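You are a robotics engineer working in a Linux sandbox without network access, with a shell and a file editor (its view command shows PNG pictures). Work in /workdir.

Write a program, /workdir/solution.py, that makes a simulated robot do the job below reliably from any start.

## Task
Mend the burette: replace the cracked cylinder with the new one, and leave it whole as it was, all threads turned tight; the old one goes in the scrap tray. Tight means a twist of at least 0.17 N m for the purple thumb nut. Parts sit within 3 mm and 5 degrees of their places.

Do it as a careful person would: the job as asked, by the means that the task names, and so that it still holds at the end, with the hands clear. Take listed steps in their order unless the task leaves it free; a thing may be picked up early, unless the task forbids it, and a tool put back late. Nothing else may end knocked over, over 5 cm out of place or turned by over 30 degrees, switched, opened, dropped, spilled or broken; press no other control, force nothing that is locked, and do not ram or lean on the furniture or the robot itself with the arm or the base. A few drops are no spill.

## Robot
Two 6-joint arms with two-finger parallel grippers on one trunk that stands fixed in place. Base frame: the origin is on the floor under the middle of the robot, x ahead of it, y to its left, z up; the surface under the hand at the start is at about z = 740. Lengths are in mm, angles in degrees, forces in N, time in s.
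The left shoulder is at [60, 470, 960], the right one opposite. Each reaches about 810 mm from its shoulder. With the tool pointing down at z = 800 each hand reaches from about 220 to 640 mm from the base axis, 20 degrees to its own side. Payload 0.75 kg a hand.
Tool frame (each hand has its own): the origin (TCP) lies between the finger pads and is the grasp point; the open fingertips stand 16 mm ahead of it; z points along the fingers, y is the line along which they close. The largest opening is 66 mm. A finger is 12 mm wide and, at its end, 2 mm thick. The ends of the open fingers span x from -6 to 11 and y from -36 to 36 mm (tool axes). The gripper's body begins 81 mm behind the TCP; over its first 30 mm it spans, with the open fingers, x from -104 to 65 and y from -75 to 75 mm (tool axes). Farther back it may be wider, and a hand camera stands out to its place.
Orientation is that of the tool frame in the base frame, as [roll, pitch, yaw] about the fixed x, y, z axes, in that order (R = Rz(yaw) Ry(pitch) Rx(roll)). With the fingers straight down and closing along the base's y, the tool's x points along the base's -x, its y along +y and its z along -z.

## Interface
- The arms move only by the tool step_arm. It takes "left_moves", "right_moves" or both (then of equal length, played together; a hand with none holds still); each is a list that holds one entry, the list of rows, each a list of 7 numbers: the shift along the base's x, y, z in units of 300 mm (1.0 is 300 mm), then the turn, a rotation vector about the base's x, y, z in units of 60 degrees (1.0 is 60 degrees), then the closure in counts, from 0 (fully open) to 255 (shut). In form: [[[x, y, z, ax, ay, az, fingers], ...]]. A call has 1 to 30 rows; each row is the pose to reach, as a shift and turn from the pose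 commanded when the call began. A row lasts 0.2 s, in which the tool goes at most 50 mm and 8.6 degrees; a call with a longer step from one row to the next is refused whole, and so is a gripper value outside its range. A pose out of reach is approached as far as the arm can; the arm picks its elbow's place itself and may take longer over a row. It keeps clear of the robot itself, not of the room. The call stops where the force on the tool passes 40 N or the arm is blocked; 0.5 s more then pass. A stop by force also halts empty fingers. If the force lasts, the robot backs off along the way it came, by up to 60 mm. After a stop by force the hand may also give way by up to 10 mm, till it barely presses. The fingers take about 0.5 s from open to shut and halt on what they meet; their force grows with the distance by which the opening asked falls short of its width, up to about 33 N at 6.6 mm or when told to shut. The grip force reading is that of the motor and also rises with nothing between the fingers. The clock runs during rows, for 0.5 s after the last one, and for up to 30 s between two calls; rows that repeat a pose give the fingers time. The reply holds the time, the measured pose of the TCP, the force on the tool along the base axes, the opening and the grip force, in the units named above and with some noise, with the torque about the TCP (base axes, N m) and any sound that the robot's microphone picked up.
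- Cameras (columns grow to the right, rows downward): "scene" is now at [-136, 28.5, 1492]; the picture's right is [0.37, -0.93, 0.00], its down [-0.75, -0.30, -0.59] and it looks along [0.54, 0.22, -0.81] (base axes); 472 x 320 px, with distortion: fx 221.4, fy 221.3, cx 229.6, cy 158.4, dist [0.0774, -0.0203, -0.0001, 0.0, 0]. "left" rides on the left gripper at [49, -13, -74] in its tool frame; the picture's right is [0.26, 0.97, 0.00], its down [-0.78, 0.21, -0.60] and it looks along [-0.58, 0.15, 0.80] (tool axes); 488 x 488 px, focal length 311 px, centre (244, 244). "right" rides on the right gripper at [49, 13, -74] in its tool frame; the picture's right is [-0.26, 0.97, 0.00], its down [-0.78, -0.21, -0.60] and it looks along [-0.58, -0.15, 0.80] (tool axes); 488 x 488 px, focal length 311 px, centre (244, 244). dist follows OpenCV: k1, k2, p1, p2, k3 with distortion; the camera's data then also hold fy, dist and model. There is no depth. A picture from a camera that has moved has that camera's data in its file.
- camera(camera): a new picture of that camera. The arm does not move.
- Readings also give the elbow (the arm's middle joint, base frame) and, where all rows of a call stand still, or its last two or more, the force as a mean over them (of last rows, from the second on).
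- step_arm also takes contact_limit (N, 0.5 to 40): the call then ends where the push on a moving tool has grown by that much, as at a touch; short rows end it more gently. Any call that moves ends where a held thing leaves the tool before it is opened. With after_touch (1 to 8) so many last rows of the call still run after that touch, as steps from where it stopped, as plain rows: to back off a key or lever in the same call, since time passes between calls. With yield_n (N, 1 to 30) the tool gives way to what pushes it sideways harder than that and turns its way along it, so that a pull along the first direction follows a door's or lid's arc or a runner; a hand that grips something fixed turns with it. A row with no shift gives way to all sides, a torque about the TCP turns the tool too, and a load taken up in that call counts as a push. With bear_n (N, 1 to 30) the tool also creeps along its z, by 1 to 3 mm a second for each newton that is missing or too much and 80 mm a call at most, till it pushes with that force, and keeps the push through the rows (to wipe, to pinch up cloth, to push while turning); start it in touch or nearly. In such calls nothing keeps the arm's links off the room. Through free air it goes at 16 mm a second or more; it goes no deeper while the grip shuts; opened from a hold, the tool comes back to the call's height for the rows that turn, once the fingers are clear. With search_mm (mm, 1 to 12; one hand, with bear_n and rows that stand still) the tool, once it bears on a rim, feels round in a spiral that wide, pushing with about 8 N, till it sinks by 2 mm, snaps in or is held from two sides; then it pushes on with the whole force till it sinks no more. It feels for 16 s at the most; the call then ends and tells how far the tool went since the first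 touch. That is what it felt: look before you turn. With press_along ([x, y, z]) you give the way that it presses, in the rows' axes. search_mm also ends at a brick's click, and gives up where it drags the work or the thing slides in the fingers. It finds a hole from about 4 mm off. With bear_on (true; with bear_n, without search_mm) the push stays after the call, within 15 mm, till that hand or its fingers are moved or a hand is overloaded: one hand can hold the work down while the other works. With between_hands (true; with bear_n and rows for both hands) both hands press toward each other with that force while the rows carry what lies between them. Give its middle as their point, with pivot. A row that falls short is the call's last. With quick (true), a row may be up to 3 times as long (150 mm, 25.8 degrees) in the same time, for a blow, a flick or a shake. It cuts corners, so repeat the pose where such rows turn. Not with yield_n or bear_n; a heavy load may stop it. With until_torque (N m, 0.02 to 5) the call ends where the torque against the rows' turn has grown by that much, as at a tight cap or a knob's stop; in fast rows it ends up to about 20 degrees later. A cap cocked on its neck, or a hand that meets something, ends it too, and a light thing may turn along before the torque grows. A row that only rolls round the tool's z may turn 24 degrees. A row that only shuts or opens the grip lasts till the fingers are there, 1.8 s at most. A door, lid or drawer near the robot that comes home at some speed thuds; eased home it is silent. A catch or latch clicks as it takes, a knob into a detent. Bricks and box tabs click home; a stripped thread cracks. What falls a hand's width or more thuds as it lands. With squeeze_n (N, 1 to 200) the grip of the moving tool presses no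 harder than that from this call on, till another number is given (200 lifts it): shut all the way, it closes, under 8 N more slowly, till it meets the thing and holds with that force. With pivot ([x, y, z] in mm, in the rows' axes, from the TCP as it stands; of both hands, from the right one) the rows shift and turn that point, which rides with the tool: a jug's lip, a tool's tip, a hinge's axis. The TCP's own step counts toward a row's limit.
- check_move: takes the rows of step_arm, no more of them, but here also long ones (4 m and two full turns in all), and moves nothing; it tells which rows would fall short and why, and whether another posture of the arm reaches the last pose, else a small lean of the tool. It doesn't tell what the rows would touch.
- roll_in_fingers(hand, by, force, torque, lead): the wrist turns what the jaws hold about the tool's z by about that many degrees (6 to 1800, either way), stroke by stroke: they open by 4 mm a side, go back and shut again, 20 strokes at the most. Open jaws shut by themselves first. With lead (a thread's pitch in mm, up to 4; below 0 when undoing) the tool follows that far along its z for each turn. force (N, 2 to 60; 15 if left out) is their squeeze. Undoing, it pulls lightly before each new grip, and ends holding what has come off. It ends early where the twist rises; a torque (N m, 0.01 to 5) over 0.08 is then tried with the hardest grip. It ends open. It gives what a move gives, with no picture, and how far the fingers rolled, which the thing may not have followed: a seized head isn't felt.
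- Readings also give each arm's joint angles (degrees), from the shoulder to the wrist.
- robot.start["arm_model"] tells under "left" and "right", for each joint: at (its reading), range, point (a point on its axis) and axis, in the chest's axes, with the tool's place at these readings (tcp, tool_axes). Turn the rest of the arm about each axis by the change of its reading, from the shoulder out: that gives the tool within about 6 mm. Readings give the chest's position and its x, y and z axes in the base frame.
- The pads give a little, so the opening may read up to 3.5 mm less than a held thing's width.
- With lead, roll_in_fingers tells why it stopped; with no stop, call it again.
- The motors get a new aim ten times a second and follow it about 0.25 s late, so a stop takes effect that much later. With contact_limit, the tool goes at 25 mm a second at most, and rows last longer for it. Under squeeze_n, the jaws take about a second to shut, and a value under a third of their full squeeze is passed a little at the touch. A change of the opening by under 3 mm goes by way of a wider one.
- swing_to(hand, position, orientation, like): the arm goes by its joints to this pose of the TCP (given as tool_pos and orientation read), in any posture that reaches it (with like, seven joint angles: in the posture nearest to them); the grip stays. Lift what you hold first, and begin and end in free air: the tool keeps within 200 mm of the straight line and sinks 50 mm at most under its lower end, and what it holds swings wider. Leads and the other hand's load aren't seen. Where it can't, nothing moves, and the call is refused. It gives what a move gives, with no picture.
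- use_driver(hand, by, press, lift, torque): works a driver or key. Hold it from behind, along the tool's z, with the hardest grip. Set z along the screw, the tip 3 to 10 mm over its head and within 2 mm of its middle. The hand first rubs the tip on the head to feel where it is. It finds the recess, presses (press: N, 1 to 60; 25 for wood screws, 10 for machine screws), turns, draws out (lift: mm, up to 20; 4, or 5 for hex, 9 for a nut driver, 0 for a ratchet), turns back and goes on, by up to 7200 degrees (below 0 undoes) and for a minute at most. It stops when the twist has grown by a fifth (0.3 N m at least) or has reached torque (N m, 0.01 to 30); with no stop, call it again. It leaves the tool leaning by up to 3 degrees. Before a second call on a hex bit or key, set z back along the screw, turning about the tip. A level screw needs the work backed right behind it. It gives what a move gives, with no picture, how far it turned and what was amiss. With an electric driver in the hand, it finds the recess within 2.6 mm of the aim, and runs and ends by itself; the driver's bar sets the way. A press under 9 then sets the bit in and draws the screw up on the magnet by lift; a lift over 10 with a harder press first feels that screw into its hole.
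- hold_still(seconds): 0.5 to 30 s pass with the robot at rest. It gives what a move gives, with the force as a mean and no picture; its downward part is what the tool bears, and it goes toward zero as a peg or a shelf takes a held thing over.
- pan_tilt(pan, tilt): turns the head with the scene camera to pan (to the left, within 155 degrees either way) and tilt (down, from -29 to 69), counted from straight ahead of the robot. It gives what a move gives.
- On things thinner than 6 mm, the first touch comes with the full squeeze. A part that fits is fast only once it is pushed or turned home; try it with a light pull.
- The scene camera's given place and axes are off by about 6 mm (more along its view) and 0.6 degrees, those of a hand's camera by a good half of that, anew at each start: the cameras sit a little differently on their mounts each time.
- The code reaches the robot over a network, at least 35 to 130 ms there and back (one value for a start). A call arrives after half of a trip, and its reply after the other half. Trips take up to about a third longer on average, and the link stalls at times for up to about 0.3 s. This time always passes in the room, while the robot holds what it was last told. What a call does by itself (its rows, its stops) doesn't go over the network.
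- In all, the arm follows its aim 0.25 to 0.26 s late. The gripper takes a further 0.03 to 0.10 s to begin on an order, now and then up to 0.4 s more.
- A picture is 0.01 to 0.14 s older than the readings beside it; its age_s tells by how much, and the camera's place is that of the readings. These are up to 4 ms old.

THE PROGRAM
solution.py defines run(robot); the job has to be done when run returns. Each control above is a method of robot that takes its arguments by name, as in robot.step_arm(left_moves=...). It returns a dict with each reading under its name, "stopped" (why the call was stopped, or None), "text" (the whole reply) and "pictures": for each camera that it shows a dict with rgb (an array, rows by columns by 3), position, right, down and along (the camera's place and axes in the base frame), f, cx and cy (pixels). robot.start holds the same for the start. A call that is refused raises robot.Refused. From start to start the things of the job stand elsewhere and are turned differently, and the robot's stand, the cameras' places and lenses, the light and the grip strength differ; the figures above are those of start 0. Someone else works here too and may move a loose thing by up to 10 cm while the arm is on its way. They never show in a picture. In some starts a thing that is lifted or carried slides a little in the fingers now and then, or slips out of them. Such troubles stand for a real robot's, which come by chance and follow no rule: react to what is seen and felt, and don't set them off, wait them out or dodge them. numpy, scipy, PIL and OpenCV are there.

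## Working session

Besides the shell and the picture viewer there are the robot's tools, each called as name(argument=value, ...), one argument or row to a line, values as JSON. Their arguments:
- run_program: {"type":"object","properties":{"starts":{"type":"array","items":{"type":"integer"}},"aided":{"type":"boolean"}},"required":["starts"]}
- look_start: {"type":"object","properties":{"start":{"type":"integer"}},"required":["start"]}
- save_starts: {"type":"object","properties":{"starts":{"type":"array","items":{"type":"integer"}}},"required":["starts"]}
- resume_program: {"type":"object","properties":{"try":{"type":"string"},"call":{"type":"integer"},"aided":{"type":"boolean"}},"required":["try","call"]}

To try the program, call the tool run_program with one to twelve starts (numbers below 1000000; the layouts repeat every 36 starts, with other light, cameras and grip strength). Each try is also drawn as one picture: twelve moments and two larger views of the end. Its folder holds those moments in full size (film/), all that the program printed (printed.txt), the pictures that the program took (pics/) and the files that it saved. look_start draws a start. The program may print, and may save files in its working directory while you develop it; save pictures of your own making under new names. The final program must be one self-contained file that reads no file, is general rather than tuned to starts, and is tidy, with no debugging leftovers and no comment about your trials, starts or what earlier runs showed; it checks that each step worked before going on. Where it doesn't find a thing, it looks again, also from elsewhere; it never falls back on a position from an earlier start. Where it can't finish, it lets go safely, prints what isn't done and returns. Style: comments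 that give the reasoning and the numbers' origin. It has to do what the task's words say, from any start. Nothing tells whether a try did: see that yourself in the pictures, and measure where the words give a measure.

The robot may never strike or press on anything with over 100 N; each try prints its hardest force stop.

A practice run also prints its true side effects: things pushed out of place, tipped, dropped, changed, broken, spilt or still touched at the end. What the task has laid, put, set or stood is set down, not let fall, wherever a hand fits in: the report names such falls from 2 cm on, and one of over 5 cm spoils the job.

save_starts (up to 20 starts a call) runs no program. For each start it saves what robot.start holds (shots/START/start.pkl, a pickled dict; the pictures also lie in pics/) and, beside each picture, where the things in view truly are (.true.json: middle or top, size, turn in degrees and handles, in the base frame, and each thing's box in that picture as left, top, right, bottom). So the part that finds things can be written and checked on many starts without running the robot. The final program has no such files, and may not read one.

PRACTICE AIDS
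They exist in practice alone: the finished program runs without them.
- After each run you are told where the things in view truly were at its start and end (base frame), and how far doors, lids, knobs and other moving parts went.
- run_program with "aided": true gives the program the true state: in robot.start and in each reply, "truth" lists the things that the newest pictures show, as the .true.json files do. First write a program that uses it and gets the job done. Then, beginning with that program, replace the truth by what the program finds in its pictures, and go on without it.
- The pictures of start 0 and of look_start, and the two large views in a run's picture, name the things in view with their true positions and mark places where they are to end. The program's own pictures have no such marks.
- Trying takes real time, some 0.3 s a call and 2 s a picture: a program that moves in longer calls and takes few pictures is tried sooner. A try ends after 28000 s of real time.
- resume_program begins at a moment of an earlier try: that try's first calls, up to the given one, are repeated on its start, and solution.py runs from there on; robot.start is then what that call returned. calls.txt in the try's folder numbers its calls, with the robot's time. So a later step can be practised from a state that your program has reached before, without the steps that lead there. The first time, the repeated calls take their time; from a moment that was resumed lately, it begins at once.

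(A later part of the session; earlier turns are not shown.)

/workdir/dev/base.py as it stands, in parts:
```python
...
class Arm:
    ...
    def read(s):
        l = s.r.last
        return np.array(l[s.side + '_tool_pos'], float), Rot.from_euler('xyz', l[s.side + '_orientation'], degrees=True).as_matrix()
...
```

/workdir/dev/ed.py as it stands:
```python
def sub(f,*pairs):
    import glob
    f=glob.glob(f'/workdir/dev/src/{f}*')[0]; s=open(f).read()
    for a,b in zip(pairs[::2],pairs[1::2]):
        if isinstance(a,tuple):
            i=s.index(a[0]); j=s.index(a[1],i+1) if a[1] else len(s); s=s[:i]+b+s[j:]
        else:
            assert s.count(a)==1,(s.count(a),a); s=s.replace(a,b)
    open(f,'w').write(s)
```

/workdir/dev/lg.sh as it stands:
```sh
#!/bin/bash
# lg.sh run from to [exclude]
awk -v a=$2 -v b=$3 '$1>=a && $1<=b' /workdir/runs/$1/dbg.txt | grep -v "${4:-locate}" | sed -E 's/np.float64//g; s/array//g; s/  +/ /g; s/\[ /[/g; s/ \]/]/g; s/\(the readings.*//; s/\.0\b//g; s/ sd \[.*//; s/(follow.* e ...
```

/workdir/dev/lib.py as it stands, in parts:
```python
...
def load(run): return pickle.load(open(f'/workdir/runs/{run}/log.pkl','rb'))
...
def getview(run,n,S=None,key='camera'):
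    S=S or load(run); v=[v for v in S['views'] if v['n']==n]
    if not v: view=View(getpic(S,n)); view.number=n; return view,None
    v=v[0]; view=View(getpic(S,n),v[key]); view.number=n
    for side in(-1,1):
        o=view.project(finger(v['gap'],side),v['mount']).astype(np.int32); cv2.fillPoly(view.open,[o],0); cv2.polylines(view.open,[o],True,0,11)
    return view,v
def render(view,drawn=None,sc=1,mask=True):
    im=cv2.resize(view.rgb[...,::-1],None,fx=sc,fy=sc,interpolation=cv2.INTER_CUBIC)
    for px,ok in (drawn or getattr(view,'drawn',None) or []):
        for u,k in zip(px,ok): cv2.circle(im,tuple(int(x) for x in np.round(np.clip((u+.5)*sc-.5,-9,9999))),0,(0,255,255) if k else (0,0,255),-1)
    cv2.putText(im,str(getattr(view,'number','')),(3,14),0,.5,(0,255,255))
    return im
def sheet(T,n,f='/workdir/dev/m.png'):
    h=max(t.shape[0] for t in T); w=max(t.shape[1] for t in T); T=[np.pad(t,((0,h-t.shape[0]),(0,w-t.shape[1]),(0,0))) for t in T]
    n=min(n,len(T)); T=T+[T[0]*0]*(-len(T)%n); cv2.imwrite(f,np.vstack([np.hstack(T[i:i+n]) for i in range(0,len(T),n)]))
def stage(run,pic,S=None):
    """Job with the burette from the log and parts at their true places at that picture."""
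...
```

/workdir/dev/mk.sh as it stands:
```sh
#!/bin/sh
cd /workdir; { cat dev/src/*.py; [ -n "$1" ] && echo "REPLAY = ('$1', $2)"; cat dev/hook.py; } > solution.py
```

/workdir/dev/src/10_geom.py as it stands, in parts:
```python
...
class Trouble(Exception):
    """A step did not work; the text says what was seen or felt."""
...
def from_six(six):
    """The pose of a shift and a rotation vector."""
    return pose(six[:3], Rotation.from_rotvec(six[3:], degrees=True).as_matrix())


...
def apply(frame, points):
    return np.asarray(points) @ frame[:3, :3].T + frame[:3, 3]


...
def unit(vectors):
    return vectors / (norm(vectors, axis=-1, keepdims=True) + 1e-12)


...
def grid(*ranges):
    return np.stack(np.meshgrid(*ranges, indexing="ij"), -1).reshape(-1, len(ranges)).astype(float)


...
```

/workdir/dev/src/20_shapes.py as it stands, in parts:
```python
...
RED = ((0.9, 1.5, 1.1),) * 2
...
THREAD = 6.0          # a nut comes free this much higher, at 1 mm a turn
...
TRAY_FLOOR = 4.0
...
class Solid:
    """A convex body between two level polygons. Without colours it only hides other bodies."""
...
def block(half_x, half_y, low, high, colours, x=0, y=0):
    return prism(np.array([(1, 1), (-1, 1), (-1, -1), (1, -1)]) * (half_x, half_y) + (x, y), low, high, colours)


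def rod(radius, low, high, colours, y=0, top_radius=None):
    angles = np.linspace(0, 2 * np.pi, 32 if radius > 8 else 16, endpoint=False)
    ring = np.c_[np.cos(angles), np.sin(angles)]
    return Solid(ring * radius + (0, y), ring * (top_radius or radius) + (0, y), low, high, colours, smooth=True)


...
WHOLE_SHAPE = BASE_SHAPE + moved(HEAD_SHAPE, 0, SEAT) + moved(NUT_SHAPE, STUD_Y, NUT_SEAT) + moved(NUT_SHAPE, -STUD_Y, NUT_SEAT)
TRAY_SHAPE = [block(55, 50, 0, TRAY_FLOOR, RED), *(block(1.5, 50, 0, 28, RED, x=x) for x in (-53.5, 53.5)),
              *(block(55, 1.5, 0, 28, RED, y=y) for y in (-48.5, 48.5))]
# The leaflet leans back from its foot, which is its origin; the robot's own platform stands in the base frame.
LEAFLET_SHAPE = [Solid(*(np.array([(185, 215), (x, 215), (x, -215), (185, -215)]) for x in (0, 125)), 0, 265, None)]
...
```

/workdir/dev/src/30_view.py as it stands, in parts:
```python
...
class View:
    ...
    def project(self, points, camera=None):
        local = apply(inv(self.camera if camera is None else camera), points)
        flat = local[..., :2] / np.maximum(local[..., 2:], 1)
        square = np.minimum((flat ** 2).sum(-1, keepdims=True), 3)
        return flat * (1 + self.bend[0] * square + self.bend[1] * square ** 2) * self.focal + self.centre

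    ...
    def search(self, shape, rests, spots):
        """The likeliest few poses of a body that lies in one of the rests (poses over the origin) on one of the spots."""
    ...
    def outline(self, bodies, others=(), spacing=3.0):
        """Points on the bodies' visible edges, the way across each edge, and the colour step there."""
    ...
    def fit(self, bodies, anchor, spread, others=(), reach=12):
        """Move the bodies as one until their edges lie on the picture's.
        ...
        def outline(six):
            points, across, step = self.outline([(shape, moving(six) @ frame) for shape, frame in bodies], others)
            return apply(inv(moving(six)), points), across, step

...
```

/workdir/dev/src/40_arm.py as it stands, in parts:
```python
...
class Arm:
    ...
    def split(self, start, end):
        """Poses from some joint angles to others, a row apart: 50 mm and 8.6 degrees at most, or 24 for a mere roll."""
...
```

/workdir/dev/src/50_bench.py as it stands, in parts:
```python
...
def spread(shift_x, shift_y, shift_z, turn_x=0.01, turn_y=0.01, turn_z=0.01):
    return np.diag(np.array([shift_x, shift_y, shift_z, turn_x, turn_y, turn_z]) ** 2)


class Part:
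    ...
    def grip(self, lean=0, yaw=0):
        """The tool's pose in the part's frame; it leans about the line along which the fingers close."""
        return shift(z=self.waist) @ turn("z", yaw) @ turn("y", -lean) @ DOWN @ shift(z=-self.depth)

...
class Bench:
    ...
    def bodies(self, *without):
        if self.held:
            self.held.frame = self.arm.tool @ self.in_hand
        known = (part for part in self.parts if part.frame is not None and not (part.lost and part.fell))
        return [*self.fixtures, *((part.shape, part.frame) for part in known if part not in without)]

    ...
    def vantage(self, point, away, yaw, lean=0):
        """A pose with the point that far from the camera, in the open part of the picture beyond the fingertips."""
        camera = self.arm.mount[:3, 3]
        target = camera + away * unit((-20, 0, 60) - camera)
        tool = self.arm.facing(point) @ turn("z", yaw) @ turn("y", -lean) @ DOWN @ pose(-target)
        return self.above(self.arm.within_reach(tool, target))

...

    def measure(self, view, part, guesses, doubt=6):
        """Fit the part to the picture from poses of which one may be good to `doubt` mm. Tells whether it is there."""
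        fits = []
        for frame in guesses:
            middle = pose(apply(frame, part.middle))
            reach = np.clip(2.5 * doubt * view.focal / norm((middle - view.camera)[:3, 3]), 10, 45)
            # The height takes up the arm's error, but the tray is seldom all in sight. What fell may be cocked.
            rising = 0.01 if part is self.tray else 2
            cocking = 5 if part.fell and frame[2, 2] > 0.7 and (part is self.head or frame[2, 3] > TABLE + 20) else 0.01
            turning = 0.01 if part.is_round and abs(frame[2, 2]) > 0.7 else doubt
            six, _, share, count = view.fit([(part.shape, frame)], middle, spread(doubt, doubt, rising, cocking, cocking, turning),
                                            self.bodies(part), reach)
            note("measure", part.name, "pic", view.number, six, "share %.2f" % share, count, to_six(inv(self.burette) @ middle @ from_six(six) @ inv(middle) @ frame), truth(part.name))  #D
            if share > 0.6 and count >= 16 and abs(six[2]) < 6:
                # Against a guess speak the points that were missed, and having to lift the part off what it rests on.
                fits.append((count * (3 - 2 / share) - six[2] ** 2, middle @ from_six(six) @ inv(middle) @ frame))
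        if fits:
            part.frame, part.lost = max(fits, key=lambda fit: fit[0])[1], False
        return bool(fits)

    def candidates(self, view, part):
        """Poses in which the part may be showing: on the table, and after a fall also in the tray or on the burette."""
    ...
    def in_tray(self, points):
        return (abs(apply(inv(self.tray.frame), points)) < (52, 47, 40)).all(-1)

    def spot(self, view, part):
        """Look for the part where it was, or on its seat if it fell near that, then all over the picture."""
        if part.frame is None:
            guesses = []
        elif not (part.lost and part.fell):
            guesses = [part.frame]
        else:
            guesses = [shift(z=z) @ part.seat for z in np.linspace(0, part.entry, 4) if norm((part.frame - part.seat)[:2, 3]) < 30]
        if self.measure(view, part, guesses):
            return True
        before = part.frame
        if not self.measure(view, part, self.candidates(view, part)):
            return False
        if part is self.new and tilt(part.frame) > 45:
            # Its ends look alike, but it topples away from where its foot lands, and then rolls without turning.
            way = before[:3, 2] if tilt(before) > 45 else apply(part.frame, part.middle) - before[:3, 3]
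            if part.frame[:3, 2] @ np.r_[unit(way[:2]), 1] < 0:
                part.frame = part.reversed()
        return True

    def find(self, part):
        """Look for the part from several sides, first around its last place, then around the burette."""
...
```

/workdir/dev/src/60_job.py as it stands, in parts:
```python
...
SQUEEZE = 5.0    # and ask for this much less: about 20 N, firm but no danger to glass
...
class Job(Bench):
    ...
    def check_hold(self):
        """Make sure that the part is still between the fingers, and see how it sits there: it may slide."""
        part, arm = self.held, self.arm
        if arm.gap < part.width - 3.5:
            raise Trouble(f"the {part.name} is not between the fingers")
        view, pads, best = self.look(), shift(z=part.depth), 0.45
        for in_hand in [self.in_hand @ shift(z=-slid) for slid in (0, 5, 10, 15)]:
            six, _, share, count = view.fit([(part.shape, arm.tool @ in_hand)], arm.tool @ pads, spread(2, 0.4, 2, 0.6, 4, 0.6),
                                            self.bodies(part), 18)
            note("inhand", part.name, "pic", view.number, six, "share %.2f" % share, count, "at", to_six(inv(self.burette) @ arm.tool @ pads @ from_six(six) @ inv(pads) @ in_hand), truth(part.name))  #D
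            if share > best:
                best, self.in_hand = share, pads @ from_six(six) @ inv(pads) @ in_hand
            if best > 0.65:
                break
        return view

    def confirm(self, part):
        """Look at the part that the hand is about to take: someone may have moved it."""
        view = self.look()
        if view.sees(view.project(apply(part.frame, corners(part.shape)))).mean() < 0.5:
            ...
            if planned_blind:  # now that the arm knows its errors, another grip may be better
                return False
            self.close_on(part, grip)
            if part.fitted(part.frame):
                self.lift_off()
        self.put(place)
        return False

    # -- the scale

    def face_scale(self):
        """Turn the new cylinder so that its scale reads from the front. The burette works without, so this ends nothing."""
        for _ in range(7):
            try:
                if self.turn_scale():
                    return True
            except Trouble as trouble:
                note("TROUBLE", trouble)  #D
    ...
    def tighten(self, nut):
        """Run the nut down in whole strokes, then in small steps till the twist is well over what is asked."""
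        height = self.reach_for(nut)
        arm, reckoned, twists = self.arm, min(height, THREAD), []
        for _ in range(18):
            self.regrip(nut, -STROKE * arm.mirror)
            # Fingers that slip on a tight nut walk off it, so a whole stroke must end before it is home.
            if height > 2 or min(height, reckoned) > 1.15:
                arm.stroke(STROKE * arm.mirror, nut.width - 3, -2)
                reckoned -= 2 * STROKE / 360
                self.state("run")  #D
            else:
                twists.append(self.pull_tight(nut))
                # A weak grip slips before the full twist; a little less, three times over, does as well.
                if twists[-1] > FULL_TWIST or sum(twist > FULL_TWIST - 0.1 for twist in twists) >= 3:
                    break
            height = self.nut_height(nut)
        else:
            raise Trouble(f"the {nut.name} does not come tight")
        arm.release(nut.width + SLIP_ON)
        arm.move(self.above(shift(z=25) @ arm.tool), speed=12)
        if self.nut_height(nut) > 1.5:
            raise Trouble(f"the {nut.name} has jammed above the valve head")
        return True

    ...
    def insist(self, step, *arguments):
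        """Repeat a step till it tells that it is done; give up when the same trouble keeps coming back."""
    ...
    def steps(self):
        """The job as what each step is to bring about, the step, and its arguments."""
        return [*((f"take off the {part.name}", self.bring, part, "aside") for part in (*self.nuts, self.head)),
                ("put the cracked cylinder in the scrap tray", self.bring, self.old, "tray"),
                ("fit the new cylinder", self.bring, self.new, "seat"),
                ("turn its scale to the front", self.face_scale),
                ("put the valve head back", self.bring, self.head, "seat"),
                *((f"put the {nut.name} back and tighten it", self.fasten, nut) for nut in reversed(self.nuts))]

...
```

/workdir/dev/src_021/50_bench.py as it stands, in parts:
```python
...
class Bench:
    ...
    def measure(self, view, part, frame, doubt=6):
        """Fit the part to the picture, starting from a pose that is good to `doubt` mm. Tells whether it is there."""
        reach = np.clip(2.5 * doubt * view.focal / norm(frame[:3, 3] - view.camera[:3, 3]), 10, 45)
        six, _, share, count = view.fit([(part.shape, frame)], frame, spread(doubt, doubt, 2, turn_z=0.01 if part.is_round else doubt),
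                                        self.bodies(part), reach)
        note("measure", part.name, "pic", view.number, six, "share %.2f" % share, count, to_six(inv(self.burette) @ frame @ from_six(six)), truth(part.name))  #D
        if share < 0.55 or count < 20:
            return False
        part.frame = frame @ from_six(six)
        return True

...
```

```bash
cd /workdir && python3 - <<'E'
exec(open('/workdir/dev/ed.py').read())
sub('60','''        if arm.gap < part.width - 3.5:
            raise Trouble(f"the {part.name} is not between the fingers")
        view, pads''','''        view, pads''','''            if best > 0.65:
                break
''','''            if best > 0.65:
                break
        else:  # not clearly seen: give the fingers time to close on nothing
            arm.grip(part.width - SQUEEZE)
        if arm.gap < part.width - 3.5:
            raise Trouble(f"the {part.name} is not between the fingers")
''','''nut.width - 3, -2)
''','''nut.width - 3, -2 * (height > THREAD - 2))  # a push helps the thread catch
''','''    # -- the scale
''','''    def scrap(self):
        """Put the cracked cylinder in the tray. If it has slipped into it, it is stood up, or left lying where it can't be."""
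        try:
            self.insist(self.bring, self.old, "tray")
        except Trouble:
            if self.held:
                raise
            self.find(self.old)
            if not self.in_tray(apply(self.old.frame, self.old.middle)):
                raise
        return True

    # -- the scale
''','self.bring, self.old, "tray"),\n                ("fit','self.scrap),\n                ("fit')
sub('50','''or on its seat if it fell near that,''','''or on its seat if it fell,''',''' for z in np.linspace(0, part.entry, 4) if norm((part.frame - part.seat)[:2, 3]) < 30]''',''' for z in np.linspace(0, part.entry, 4)]''',
'''            if share > 0.6 and count >= 16 and abs(six[2]) < 6:
''','''            # A sliver of outline could be anything's.
            if share > 0.6 and abs(six[2]) < 6 and count >= np.clip(0.4 * len(view.outline([(part.shape, frame)])[0]), 16, 40):
''')
E
cat runs/02[5-9]*/dbg.txt runs/03*/dbg.txt | grep " measure " | sed -E 's/.* measure (left |right )?(.*) pic .* share ([0-9.]+) ([0-9]+) .*/\2,\3,\4/' | awk -F, '$2>0.6 && $3>=16 && $3<45 {print $1, int($3/5)*5}' | sort | uniq -c | tr '\n' ';'; cat runs/02[5-9]*/dbg.txt runs/03*/dbg.txt | grep " inhand " | sed -E 's/^([0-9]+ [0-9]+s) inhand (left |right )?(.*) pic .* share ([0-9.]+) ([0-9]+) .*/\1,\3,\4/' | awk -F, '{k=$1 "," $2; if($3>m[k]) m[k]=$3} END {n=0; for(k in m){n++; if(m[k]<=0.65) print k, m[k]}; print n}' | tail -20
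```

```text
      1 cracked cylinder 20;      3 cracked cylinder 25;      2 cracked cylinder 35;      2 new cylinder 15;      2 new cylinder 20;     12 new cylinder 25;      6 new cylinder 30;      3 new cylinder 35;     13 new cylinder 40;      2 scrap tray 15;      1 scrap tray 20;      1 scrap tray 25;      2 scrap tray 30;      1 scrap tray 35;      1 scrap tray 40;      9 thumb nut 15;      4 thumb nut 20;      4 thumb nut 25;      9 thumb nut 30;      9 thumb nut 35;     13 thumb nut 40;      2 valve head 20;272 470s,valve head 0.63
141 259s,cracked cylinder 0.63
109 248s,thumb nut 0.65
163 295s,new cylinder 0.65
142 275s,valve head 0.64
164 301s,new cylinder 0.65
2787
```

```bash
cd /workdir && grep " measure " runs/02[5-9]*/dbg.txt runs/03*/dbg.txt | sed -E 's/^runs.([0-9]+)_start([0-9]+).* measure (left |right )?(.*) pic ([0-9]+) .* share ([0-9.]+) ([0-9]+) .*/\1_\2,\4,\5,\6,\7/' | awk -F, '$4>0.6 {k=$1" "substr($2,1,5)" "$3; if($5>m[k]) m[k]=$5} END{for(k in m) if(m[k]<40) print k, m[k]}' | sort | tr '\n' ';'
```

```text
025_1001 thumb 38 17;025_1001 thumb 70 33;025_1001 thumb 71 34;025_1001 thumb 72 32;025_1002 new c 17 25;025_1003 thumb 31 38;025_1004 scrap 50 18;025_1004 thumb 33 35;025_1005 thumb 147 15;025_1005 thumb 36 29;025_1005 thumb 50 8;025_1006 new c 45 32;025_1007 scrap 17 33;025_1007 thumb 109 35;025_1007 thumb 43 22;025_1008 new c 31 34;026_1005 thumb 36 26;026_1005 thumb 50 10;026_1010 thumb 38 38;026_2012 new c 43 14;026_2015 thumb 50 8;026_2016 new c 31 29;026_2017 thumb 36 21;027_3611 thumb 45 15;027_3615 thumb 38 36;027_3616 thumb 15 33;027_3616 thumb 19 36;027_3616 thumb 23 34;027_3625 thumb 98 36;027_3626 thumb 43 17;027_3629 new c 52 12;028_4000 new c 46 38;028_4000 thumb 54 8;028_4002 thumb 33 34;028_4005 scrap 18 18;028_4005 valve 49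 24;028_4006 new c 49 22;029_4011 thumb 33 36;029_4012 scrap 56 26;029_4016 new c 49 27;029_4017 scrap 49 39;029_4017 thumb 33 32;029_4017 thumb 41 12;029_4018 thumb 41 34;029_4019 new c 49 33;030_4022 thumb 39 19;030_4023 thumb 50 18;030_4026 new c 50 7;030_4027 crack 63 29;030_4028 scrap 51 13;030_4028 scrap 53 20;030_4030 thumb 62 5;031_4010 crack 64 27;031_4010 crack 75 25;031_4010 crack 86 23;031_4010 valve 53 20;031_5000 thumb 42 19;031_5001 thumb 124 34;031_5002 new c 50 18;031_5004 thumb 34 21;031_5005 crack 92 9;031_5005 new c 19 37;031_5005 new c 62 29;031_5005 new c 64 21;031_5005 new c 78 30;031_5005 scrap 85 34;031_5005 thumb 39 18;031_5007 new c 19 31;031_5008 new c 71 35;031_5008 thumb 131 28;031_5008 thumb 132 39;
```

```bash
cd /workdir && python3 - <<'E'
exec(open('/workdir/dev/ed.py').read())
sub('50','''            # A sliver of outline could be anything's.
            if share > 0.6 and abs(six[2]) < 6 and count >= np.clip(0.4 * len(view.outline([(part.shape, frame)])[0]), 16, 40):
''','''            # Where the part is not expected, a sliver of outline could be anything's.
            enough = 16 if expected else np.clip(0.4 * len(view.outline([(part.shape, frame)])[0]), 16, 40)
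            if share > 0.6 and count >= enough and abs(six[2]) < 6:
''','guesses, doubt=6):','guesses, doubt=6, expected=True):','self.candidates(view, part)):\n            return False','self.candidates(view, part), expected=False):\n            return False')
E
dev/lg.sh 031_start5005 189 262 "REPLY\|locate\|search\|follow" 150 | grep -v "share 0\.[0-4]" | cut -c1-150 | uniq -w 32
```

```text
189 342s put new cylinder 2.7 [444.4 19.6 768.]
190 345s TROUBLE the right arm was stopped: stopped in row 9 (right hand): the held thing left the tool; the commanded pose is now the measured one
193 348s measure new cylinder pic 62 [-0.4 -1.0 0.1 -0. -0. 0.4] share 0.6 29 [-124.9 -310.0 15.1 -0.0 90. 0.0] []
193 348s route new cylinder [(inf, None, None, ([279.79, -105.0])), (inf, None, None, ([384.79, -180.0])), ((22.5), 'right', 90, ([255. , -105.2])), (
196 359s measure new cylinder pic 63 [-0.2 -0.0 0.2 -0. 0. 0.2] share 0.5 49 [125.0 -360.5 15.2 -69.1 69.3 69.1] []
196 359s TROUBLE the new cylinder is not where it was
199 366s measure new cylinder pic 64 [1.0 -1.4 0.1 -0. -0. 0.3] share 0.5 19 [77.3 -501.6 15.1 -69.2 69.3 69.2] []
199 366s route new cylinder [((12.8), 'right', 48, ([279.79, -105.0])), ((12.7), 'right', 48, ([384.79, -180.0]))]
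202 374s TROUBLE the new cylinder is not where it was
208 384s mount right [-0.0 0.0 -0.1 0.0 0.0 0.0] 0.9 [45.7 14.9 -78.6]
221 417s measure new cylinder pic 74 [-0.8 0.6 0.6 0. 0. -6.5] share 1.0 63 [-103.2 -99.8 15.6 -96.2 46.8 96.2] []
221 417s route new cylinder [(inf, None, None, ([279.79, -105.0])), (inf, None, None, ([384.79, -180.0])), ((24), 'right', 90, ([255. , -105.2])), ((2
224 432s measure new cylinder pic 75 [0.4 0.3 -0.1 0. 0. -0.0] share 0.9 89 [-102.8 -99.5 15.4 -96.1 46.9 96.1] []
226 434s measure new cylinder pic 76 [-0.0 0.0 -0.5 0. 0. 0.0] share 0.9 125 [-102.9 -99.4 14.8 -96.2 46.8 96.2] []
232 442s measure new cylinder pic 77 [-0.3 -0.2 -0.2 0. 0. 0.0] share 0.9 168 [-103.1 -99.6 14.6 -96.2 46.8 96.2] []
233 443s put new cylinder 1.2 [344.8 -150. 755.]
234 446s TROUBLE the right arm was stopped: stopped in row 9 (right hand): the held thing left the tool; the commanded pose is now the measured one
237 450s measure new cylinder pic 78 [1.4 -0.7 0.2 -0. -0. 0.4] share 0.6 29 [-135.0 -309.6 15.2 -0.0 90. 0.0] []
237 450s route new cylinder [(inf, None, None, ([279.79, -105.0])), (inf, None, None, ([384.79, -180.0])), ((23.4), 'right', 90, ([255. , -105.2])), (
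240 463s TROUBLE the new cylinder is not where it was
245 478s measure new cylinder pic 81 [-1.1 0.7 -0.6 -0. -0. -4.6] share 0.9 43 [-102.8 -103.0 14.3 -97.5 45.5 97.5] []
245 478s route new cylinder [(inf, None, None, ([279.79, -105.0])), (inf, None, None, ([384.79, -180.0])), ((24.4), 'right', 90, ([255. , -105.2])), (
248 495s measure new cylinder pic 82 [0.6 0.2 0.9 -0. -0. -1.6] share 0.9 74 [-102.5 -103.2 15.5 -96.9 46.0 96.9] []
250 497s measure new cylinder pic 83 [-0.2 0.1 -0.3 0. 0. 0.0] share 0.9 98 [-102.8 -103.1 15.1 -96.9 46.0 97.] []
256 505s measure new cylinder pic 84 [0. 0.1 -0.6 0. 0. -0.0] share 0.9 171 [-102.8 -103.0 14.5 -96.9 46.0 96.9] []
257 506s put new cylinder 1.2 [344.8 -150. 755.]
260 515s inhand new cylinder pic 85 [0.1 0.0 0.3 -0.0 -0.4 -0.1] share 0.7 94 at [-101.1 -167.3 90.2 68.8 69.1 -69.8] []
260 515s measure scrap tray pic 85 [1.4 4.2 -0. 0. -0. 2.8] share 0.6 34 [81.4 -193.7 -0. -0. 0. -11.2] []
262 517s inhand new cylinder pic 86 [-0. 0.0 -0.1 -0. 0. -0.0] share 0.9 122 at [-100.2 -170.2 23.9 69.1 69.1 -69.6] []
```

```bash
cd /workdir && grep " measure scrap" runs/02[2-9]*/dbg.txt runs/03*/dbg.txt | sed -E 's/^runs.([0-9]+)_start([0-9]+).* measure (left |right )?(.*) pic ([0-9]+) .* share ([0-9.]+) ([0-9]+) .*/\1_\2,\4,\5,\6,\7/' | awk -F, '{k=$1" "$3; if($4>m[k]) {m[k]=$4; c[k]=$5}} END{for(k in m) print m[k] "/" c[k]}' | sort | head -50 | tr '\n' ' '; grep -h TROUBLE runs/02[2-9]*/dbg.txt runs/03*/dbg.txt | grep -c "tray"
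```

```text
/ / / / / / / / / / / / / / / / / / / / / / / / / / / / / / / / / / / / / / 0.17/6 0.31/43 0.37/48 0.37/53 0.38/20 0.38/44 0.43/62 0.44/36 0.45/54 0.48/25 0.49/41 0.52/14 0
```

```bash
cd /workdir && cat > dev/an37.py <<'E'
import re,glob
out=[]
for f in sorted(glob.glob('/workdir/runs/02[5-9]*/dbg.txt')+glob.glob('/workdir/runs/03*/dbg.txt')):
    t=open(f).read()
    if 'put cracked' not in t: continue
    t=t[t.index('put cracked'):]; t=t[:t.find('measure cracked')]
    pics={}
    for p,s,c in re.findall(r'measure scrap tray pic (\d+) .* share (\S+) (\d+)',t): pics.setdefault(p,[]).append((float(s),int(c)))
    out.append([max(v) for v in pics.values()])
out.sort(); print(len(out)); print(out[:22]); print(out[len(out)//2])
E
python3 dev/an37.py
```

```text
82
[[], [], [], [], [], [], [(0.43, 62), (0.17, 6), (0.63, 26)], [(0.57, 89), (0.68, 13), (0.38, 20), (1.0, 20)], [(0.59, 93), (0.52, 14), (0.48, 25), (0.95, 18)], [(0.61, 86)], [(0.61, 99)], [(0.62, 89)], [(0.62, 98)], [(0.63, 95)], [(0.66, 100)], [(0.67, 169)], [(0.68, 108)], [(0.7, 138)], [(0.72, 39)], [(0.73, 111)], [(0.75, 188)], [(0.76, 116)]]
[(0.82, 124)]
```

```bash
cd /workdir && cat > dev/t.py <<'E'
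exec(open('/workdir/dev/lib.py').read()); T=[]
for r,ns in(('029_start4012',(54,55,56)),('030_start4028',(50,51,53))):
    S=load(r)
    for n in ns:
        view,v=getview('',n,S); T.append(render(view,v['drawn']))
sheet(T,3)
E
python3 dev/t.py
```

```text
(no output)
```

View /workdir/dev/m.png

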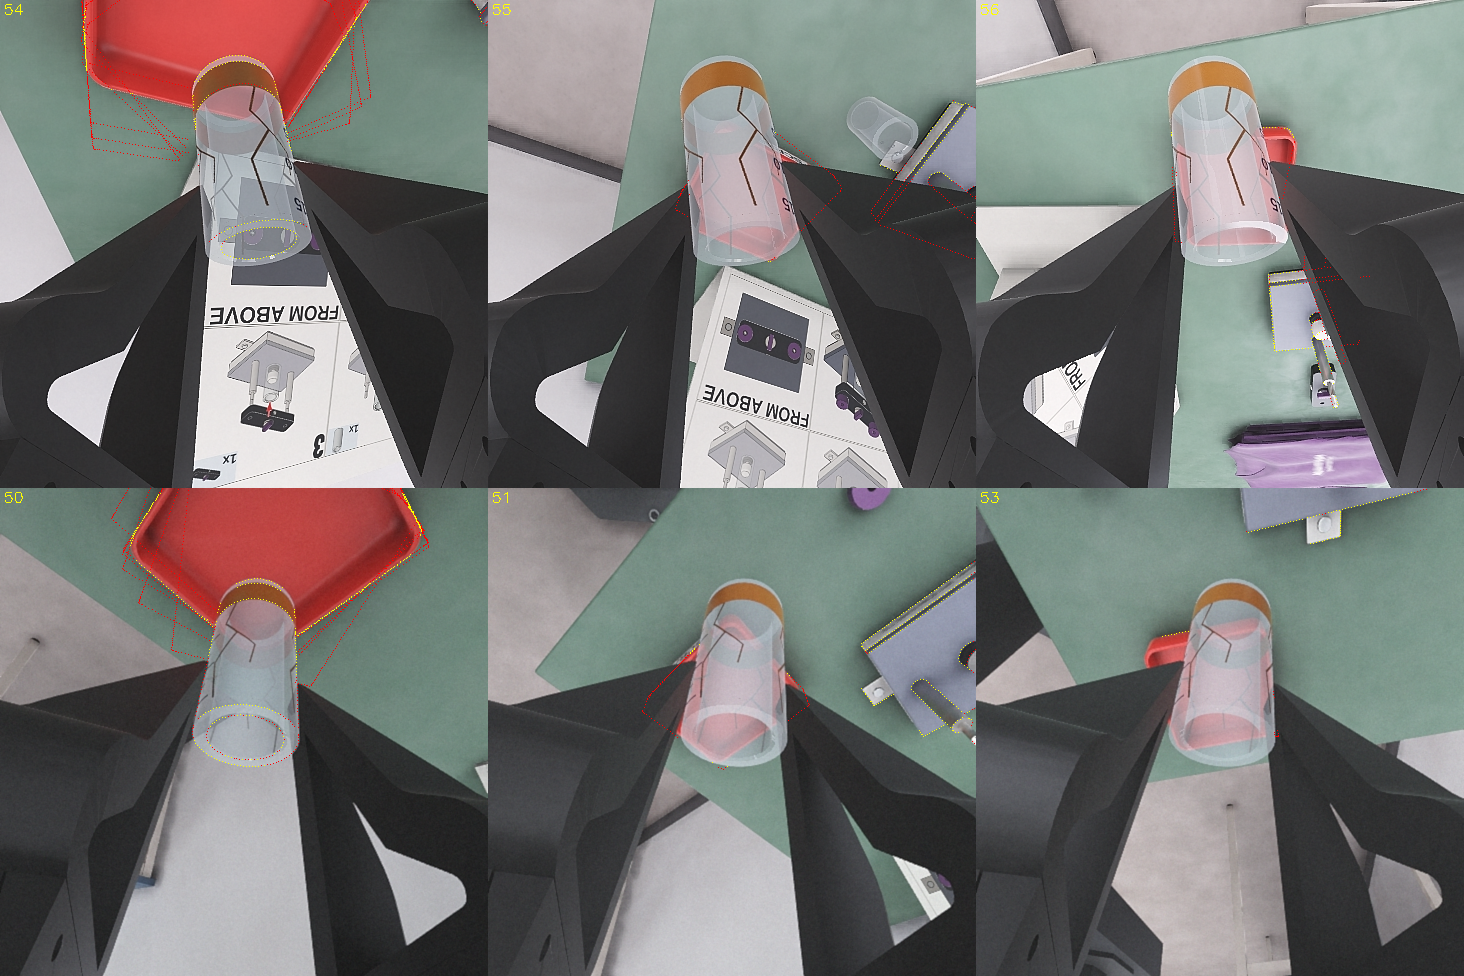

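```bash
cd /workdir && cat > dev/an38.py <<'E'
import sys; exec(open('/workdir/dev/lib.py').read()); note=lambda *a:None
V=[]
for f in sorted(glob.glob('/workdir/runs/029*/dbg.txt')+glob.glob('/workdir/runs/030*/dbg.txt')):
    t=open(f).read(); run=f.split('/')[-2]
    m=re.search(r'measure scrap tray pic (\d+) .* share (\S+) (\d+) \[(.*?)\]',t[t.index('put cracked'):])
    S=load(run); job,view=stage(run,int(m[1]),S)
    h=re.search(r'inhand cracked cylinder pic %s .* at \[(.*?)\]'%m[1],t); job.old.frame=job.burette@from_six(np.array(h[1].split(),float))
    V.append((view,job.burette@from_six(np.array(m[4].split(),float)),job.bodies(job.tray)))
def tray(a,b,r,h,fl):
    ang=np.radians(np.linspace(0,90,7)); q=np.c_[np.cos(ang),np.sin(ang)]
    def o(r_): 
        c=q*r_+(a-r,b-r); c=np.vstack([c,(c*(-1,1))[::-1]]); return np.vstack([c,-c])
    return [Solid(o(r-fl),o(r),0,h,RED)]
def ev(sh,rise=0.01):
    s=[v.fit([(sh,f)],f,spread(6,6,rise,.01,.01,6),ot,20)[2] for v,f,ot in V]; return np.round([np.mean(s),*np.sort(s)[:3]],3)
print('old',ev(TRAY_SHAPE),ev(TRAY_SHAPE,1))
for p in [(55,50,6,28,0),(55,50,9,28,0),(55,50,12,28,0),(55,50,9,28,2),(55,50,9,28,4),(55,50,9,27,0),(55,50,9,26,0),(56,51,9,28,0),(54,49,9,28,0)]: print(p,ev(tray(*p)))
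pickle.dump(V,open('/tmp/trayV.pkl','wb'))
E
python3 dev/an38.py
```

```text
old [0.75 0.23 0.43 0.58] [0.78 0.21 0.59 0.69]
(55, 50, 6, 28, 0) [0.82 0.39 0.43 0.44]
(55, 50, 9, 28, 0) [0.89 0.41 0.44 0.45]
(55, 50, 12, 28, 0) [0.86 0.39 0.4  0.44]
(55, 50, 9, 28, 2) [0.88 0.41 0.42 0.46]
(55, 50, 9, 28, 4) [0.88 0.41 0.42 0.46]
(55, 50, 9, 27, 0) [0.86 0.44 0.45 0.68]
(55, 50, 9, 26, 0) [0.7  0.45 0.45 0.54]
(56, 51, 9, 28, 0) [0.54 0.21 0.33 0.4 ]
(54, 49, 9, 28, 0) [0.62 0.38 0.46 0.46]
```

```bash
cd /workdir && cat > dev/t.py <<'E'
exec(open('/workdir/dev/lib.py').read()); note=lambda *a:None
V=pickle.load(open('/tmp/trayV.pkl','rb')); s=open('dev/an38.py').read(); exec(s[s.index('def tray'):s.index("print('old")])
for p in [(55,50,10,28,0),(55,50,10,27.5,1),(55,50,10,27.5,3)]: print(p,ev(tray(*p),0.5),ev(tray(*p),2))
sh=tray(55,50,10,28,0); R=[]
for v,f,ot in V:
    v.drawn=[]; r=v.fit([(sh,f)],f,spread(6,6,2,.01,.01,6),ot,20); R.append((r[2],r[0],render(v)))
R.sort(key=lambda r:r[0]); print([round(r[1][2],1).item() for r in R]); sheet([r[2][:300] for r in R[:3]],3)
E
python3 dev/t.py
```

```text
(55, 50, 10, 28, 0) [0.94 0.44 0.46 0.68] [0.94 0.44 0.45 0.67]
(55, 50, 10, 27.5, 1) [0.93 0.42 0.46 0.7 ] [0.93 0.43 0.46 0.68]
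(55, 50, 10, 27.5, 3) [0.92 0.42 0.46 0.7 ] [0.92 0.43 0.46 0.68]
[-0.2, 0.0, -1.8, 0.2, -0.7, -1.4, -0.5, 0.3, -0.4, 0.5, -0.6, -0.0, -0.4, 0.6, -0.5, -0.6, -0.3, -0.1, 0.2, -0.6, 0.2, -0.7, 0.3, 0.2]
```

View /workdir/dev/m.png

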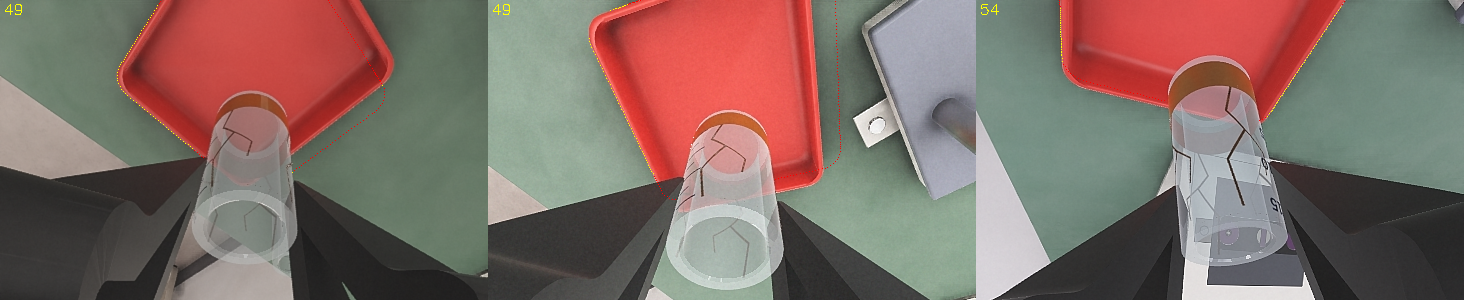

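```bash
cd /workdir && python3 - <<'E'
exec(open('/workdir/dev/ed.py').read())
sub('20',('TRAY_SHAPE = ','# The leaflet leans'),'''TRAY_SHAPE = [block(52, 47, 0, TRAY_FLOOR, RED), *(block(1.5, 40, 0, 28, RED, x=x) for x in (-53.5, 53.5)),
              *(block(45, 1.5, 0, 28, RED, y=y) for y in (-48.5, 48.5)),
              *(rod(10, 0, 28, RED, y, x) for x, y in grid((-45, 45), (-40, 40)))]
''','colours, y=0, top_radius=None','colours, y=0, x=0, top_radius=None','ring * radius + (0, y), ring * (top_radius or radius) + (0, y)','ring * radius + (x, y), ring * (top_radius or radius) + (x, y)')
sub('50','''        """A pose with the point that far from the camera, in the open part of the picture beyond the fingertips."""
        camera = self.arm.mount[:3, 3]
        target = camera + away * unit((-20, 0, 60) - camera)
''','''        """A pose with the point that far from the camera, in the open part of the picture: beyond the fingertips, or beside their load."""
        camera = self.arm.mount[:3, 3]
        target = camera + away * unit(((10, -55 * self.arm.mirror, 60) if self.held else (-20, 0, 60)) - camera)
''','''            # Where the part is not expected, a sliver of outline could be anything's.
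            enough = 16 if expected else np.clip(0.4 * len(view.outline([(part.shape, frame)])[0]), 16, 40)
            if share > 0.6 and count''','''            # Where the part is not expected it takes more: a sliver of outline could be anything's.
            enough = 16 if expected else np.clip(0.5 * len(view.outline([(part.shape, frame)])[0]), 16, 40)
            if share > (0.6 if expected else 0.7) and count''','''            # The height takes up the arm's error, but the tray is seldom all in sight. What fell may be cocked.
            rising = 0.01 if part is self.tray else 2
''','''            # The height takes up the arm's error. What fell may be cocked.
''','spread(doubt, doubt, rising,','spread(doubt, doubt, 2,')
E
cat > dev/t.py <<'E'
exec(open('/workdir/dev/lib.py').read()); note=lambda *a:None
V=pickle.load(open('/tmp/trayV.pkl','rb')); s=open('dev/an38.py').read(); exec(s[s.index('def tray'):s.index("print('old")])
print(ev(TRAY_SHAPE,2))
for r,n in(('029_start4012',55),('030_start4028',51)):
    view,v=getview(r,n); m=1 if v['side']=='right' else -1
    print(v['side'],[view.project(np.array(p,float),v['mount']) for p in((10,-55*m,60),(10,55*m,60),(20,70*m,60),(25,-45*m,60))])
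E
python3 dev/t.py
```

```text
[0.93 0.42 0.47 0.66]
right [array([123.26, 157.17]), array([380.29,  86.95]), array([422.99,  45.89]), array([127.87, 116.87])]
left [array([369.44, 165.74]), array([118.79,  99.24]), array([77.98, 60.12]), array([365.14, 126.92])]
```

```bash
cd /workdir && sed -i 's/(10, -55 \* self.arm.mirror, 60)/(10, 55 * self.arm.mirror, 60)/' dev/src/50_bench.py && dev/mk.sh && python3 -c "import ast;ast.parse(open('solution.py').read())"
```

```text
(no output)
```

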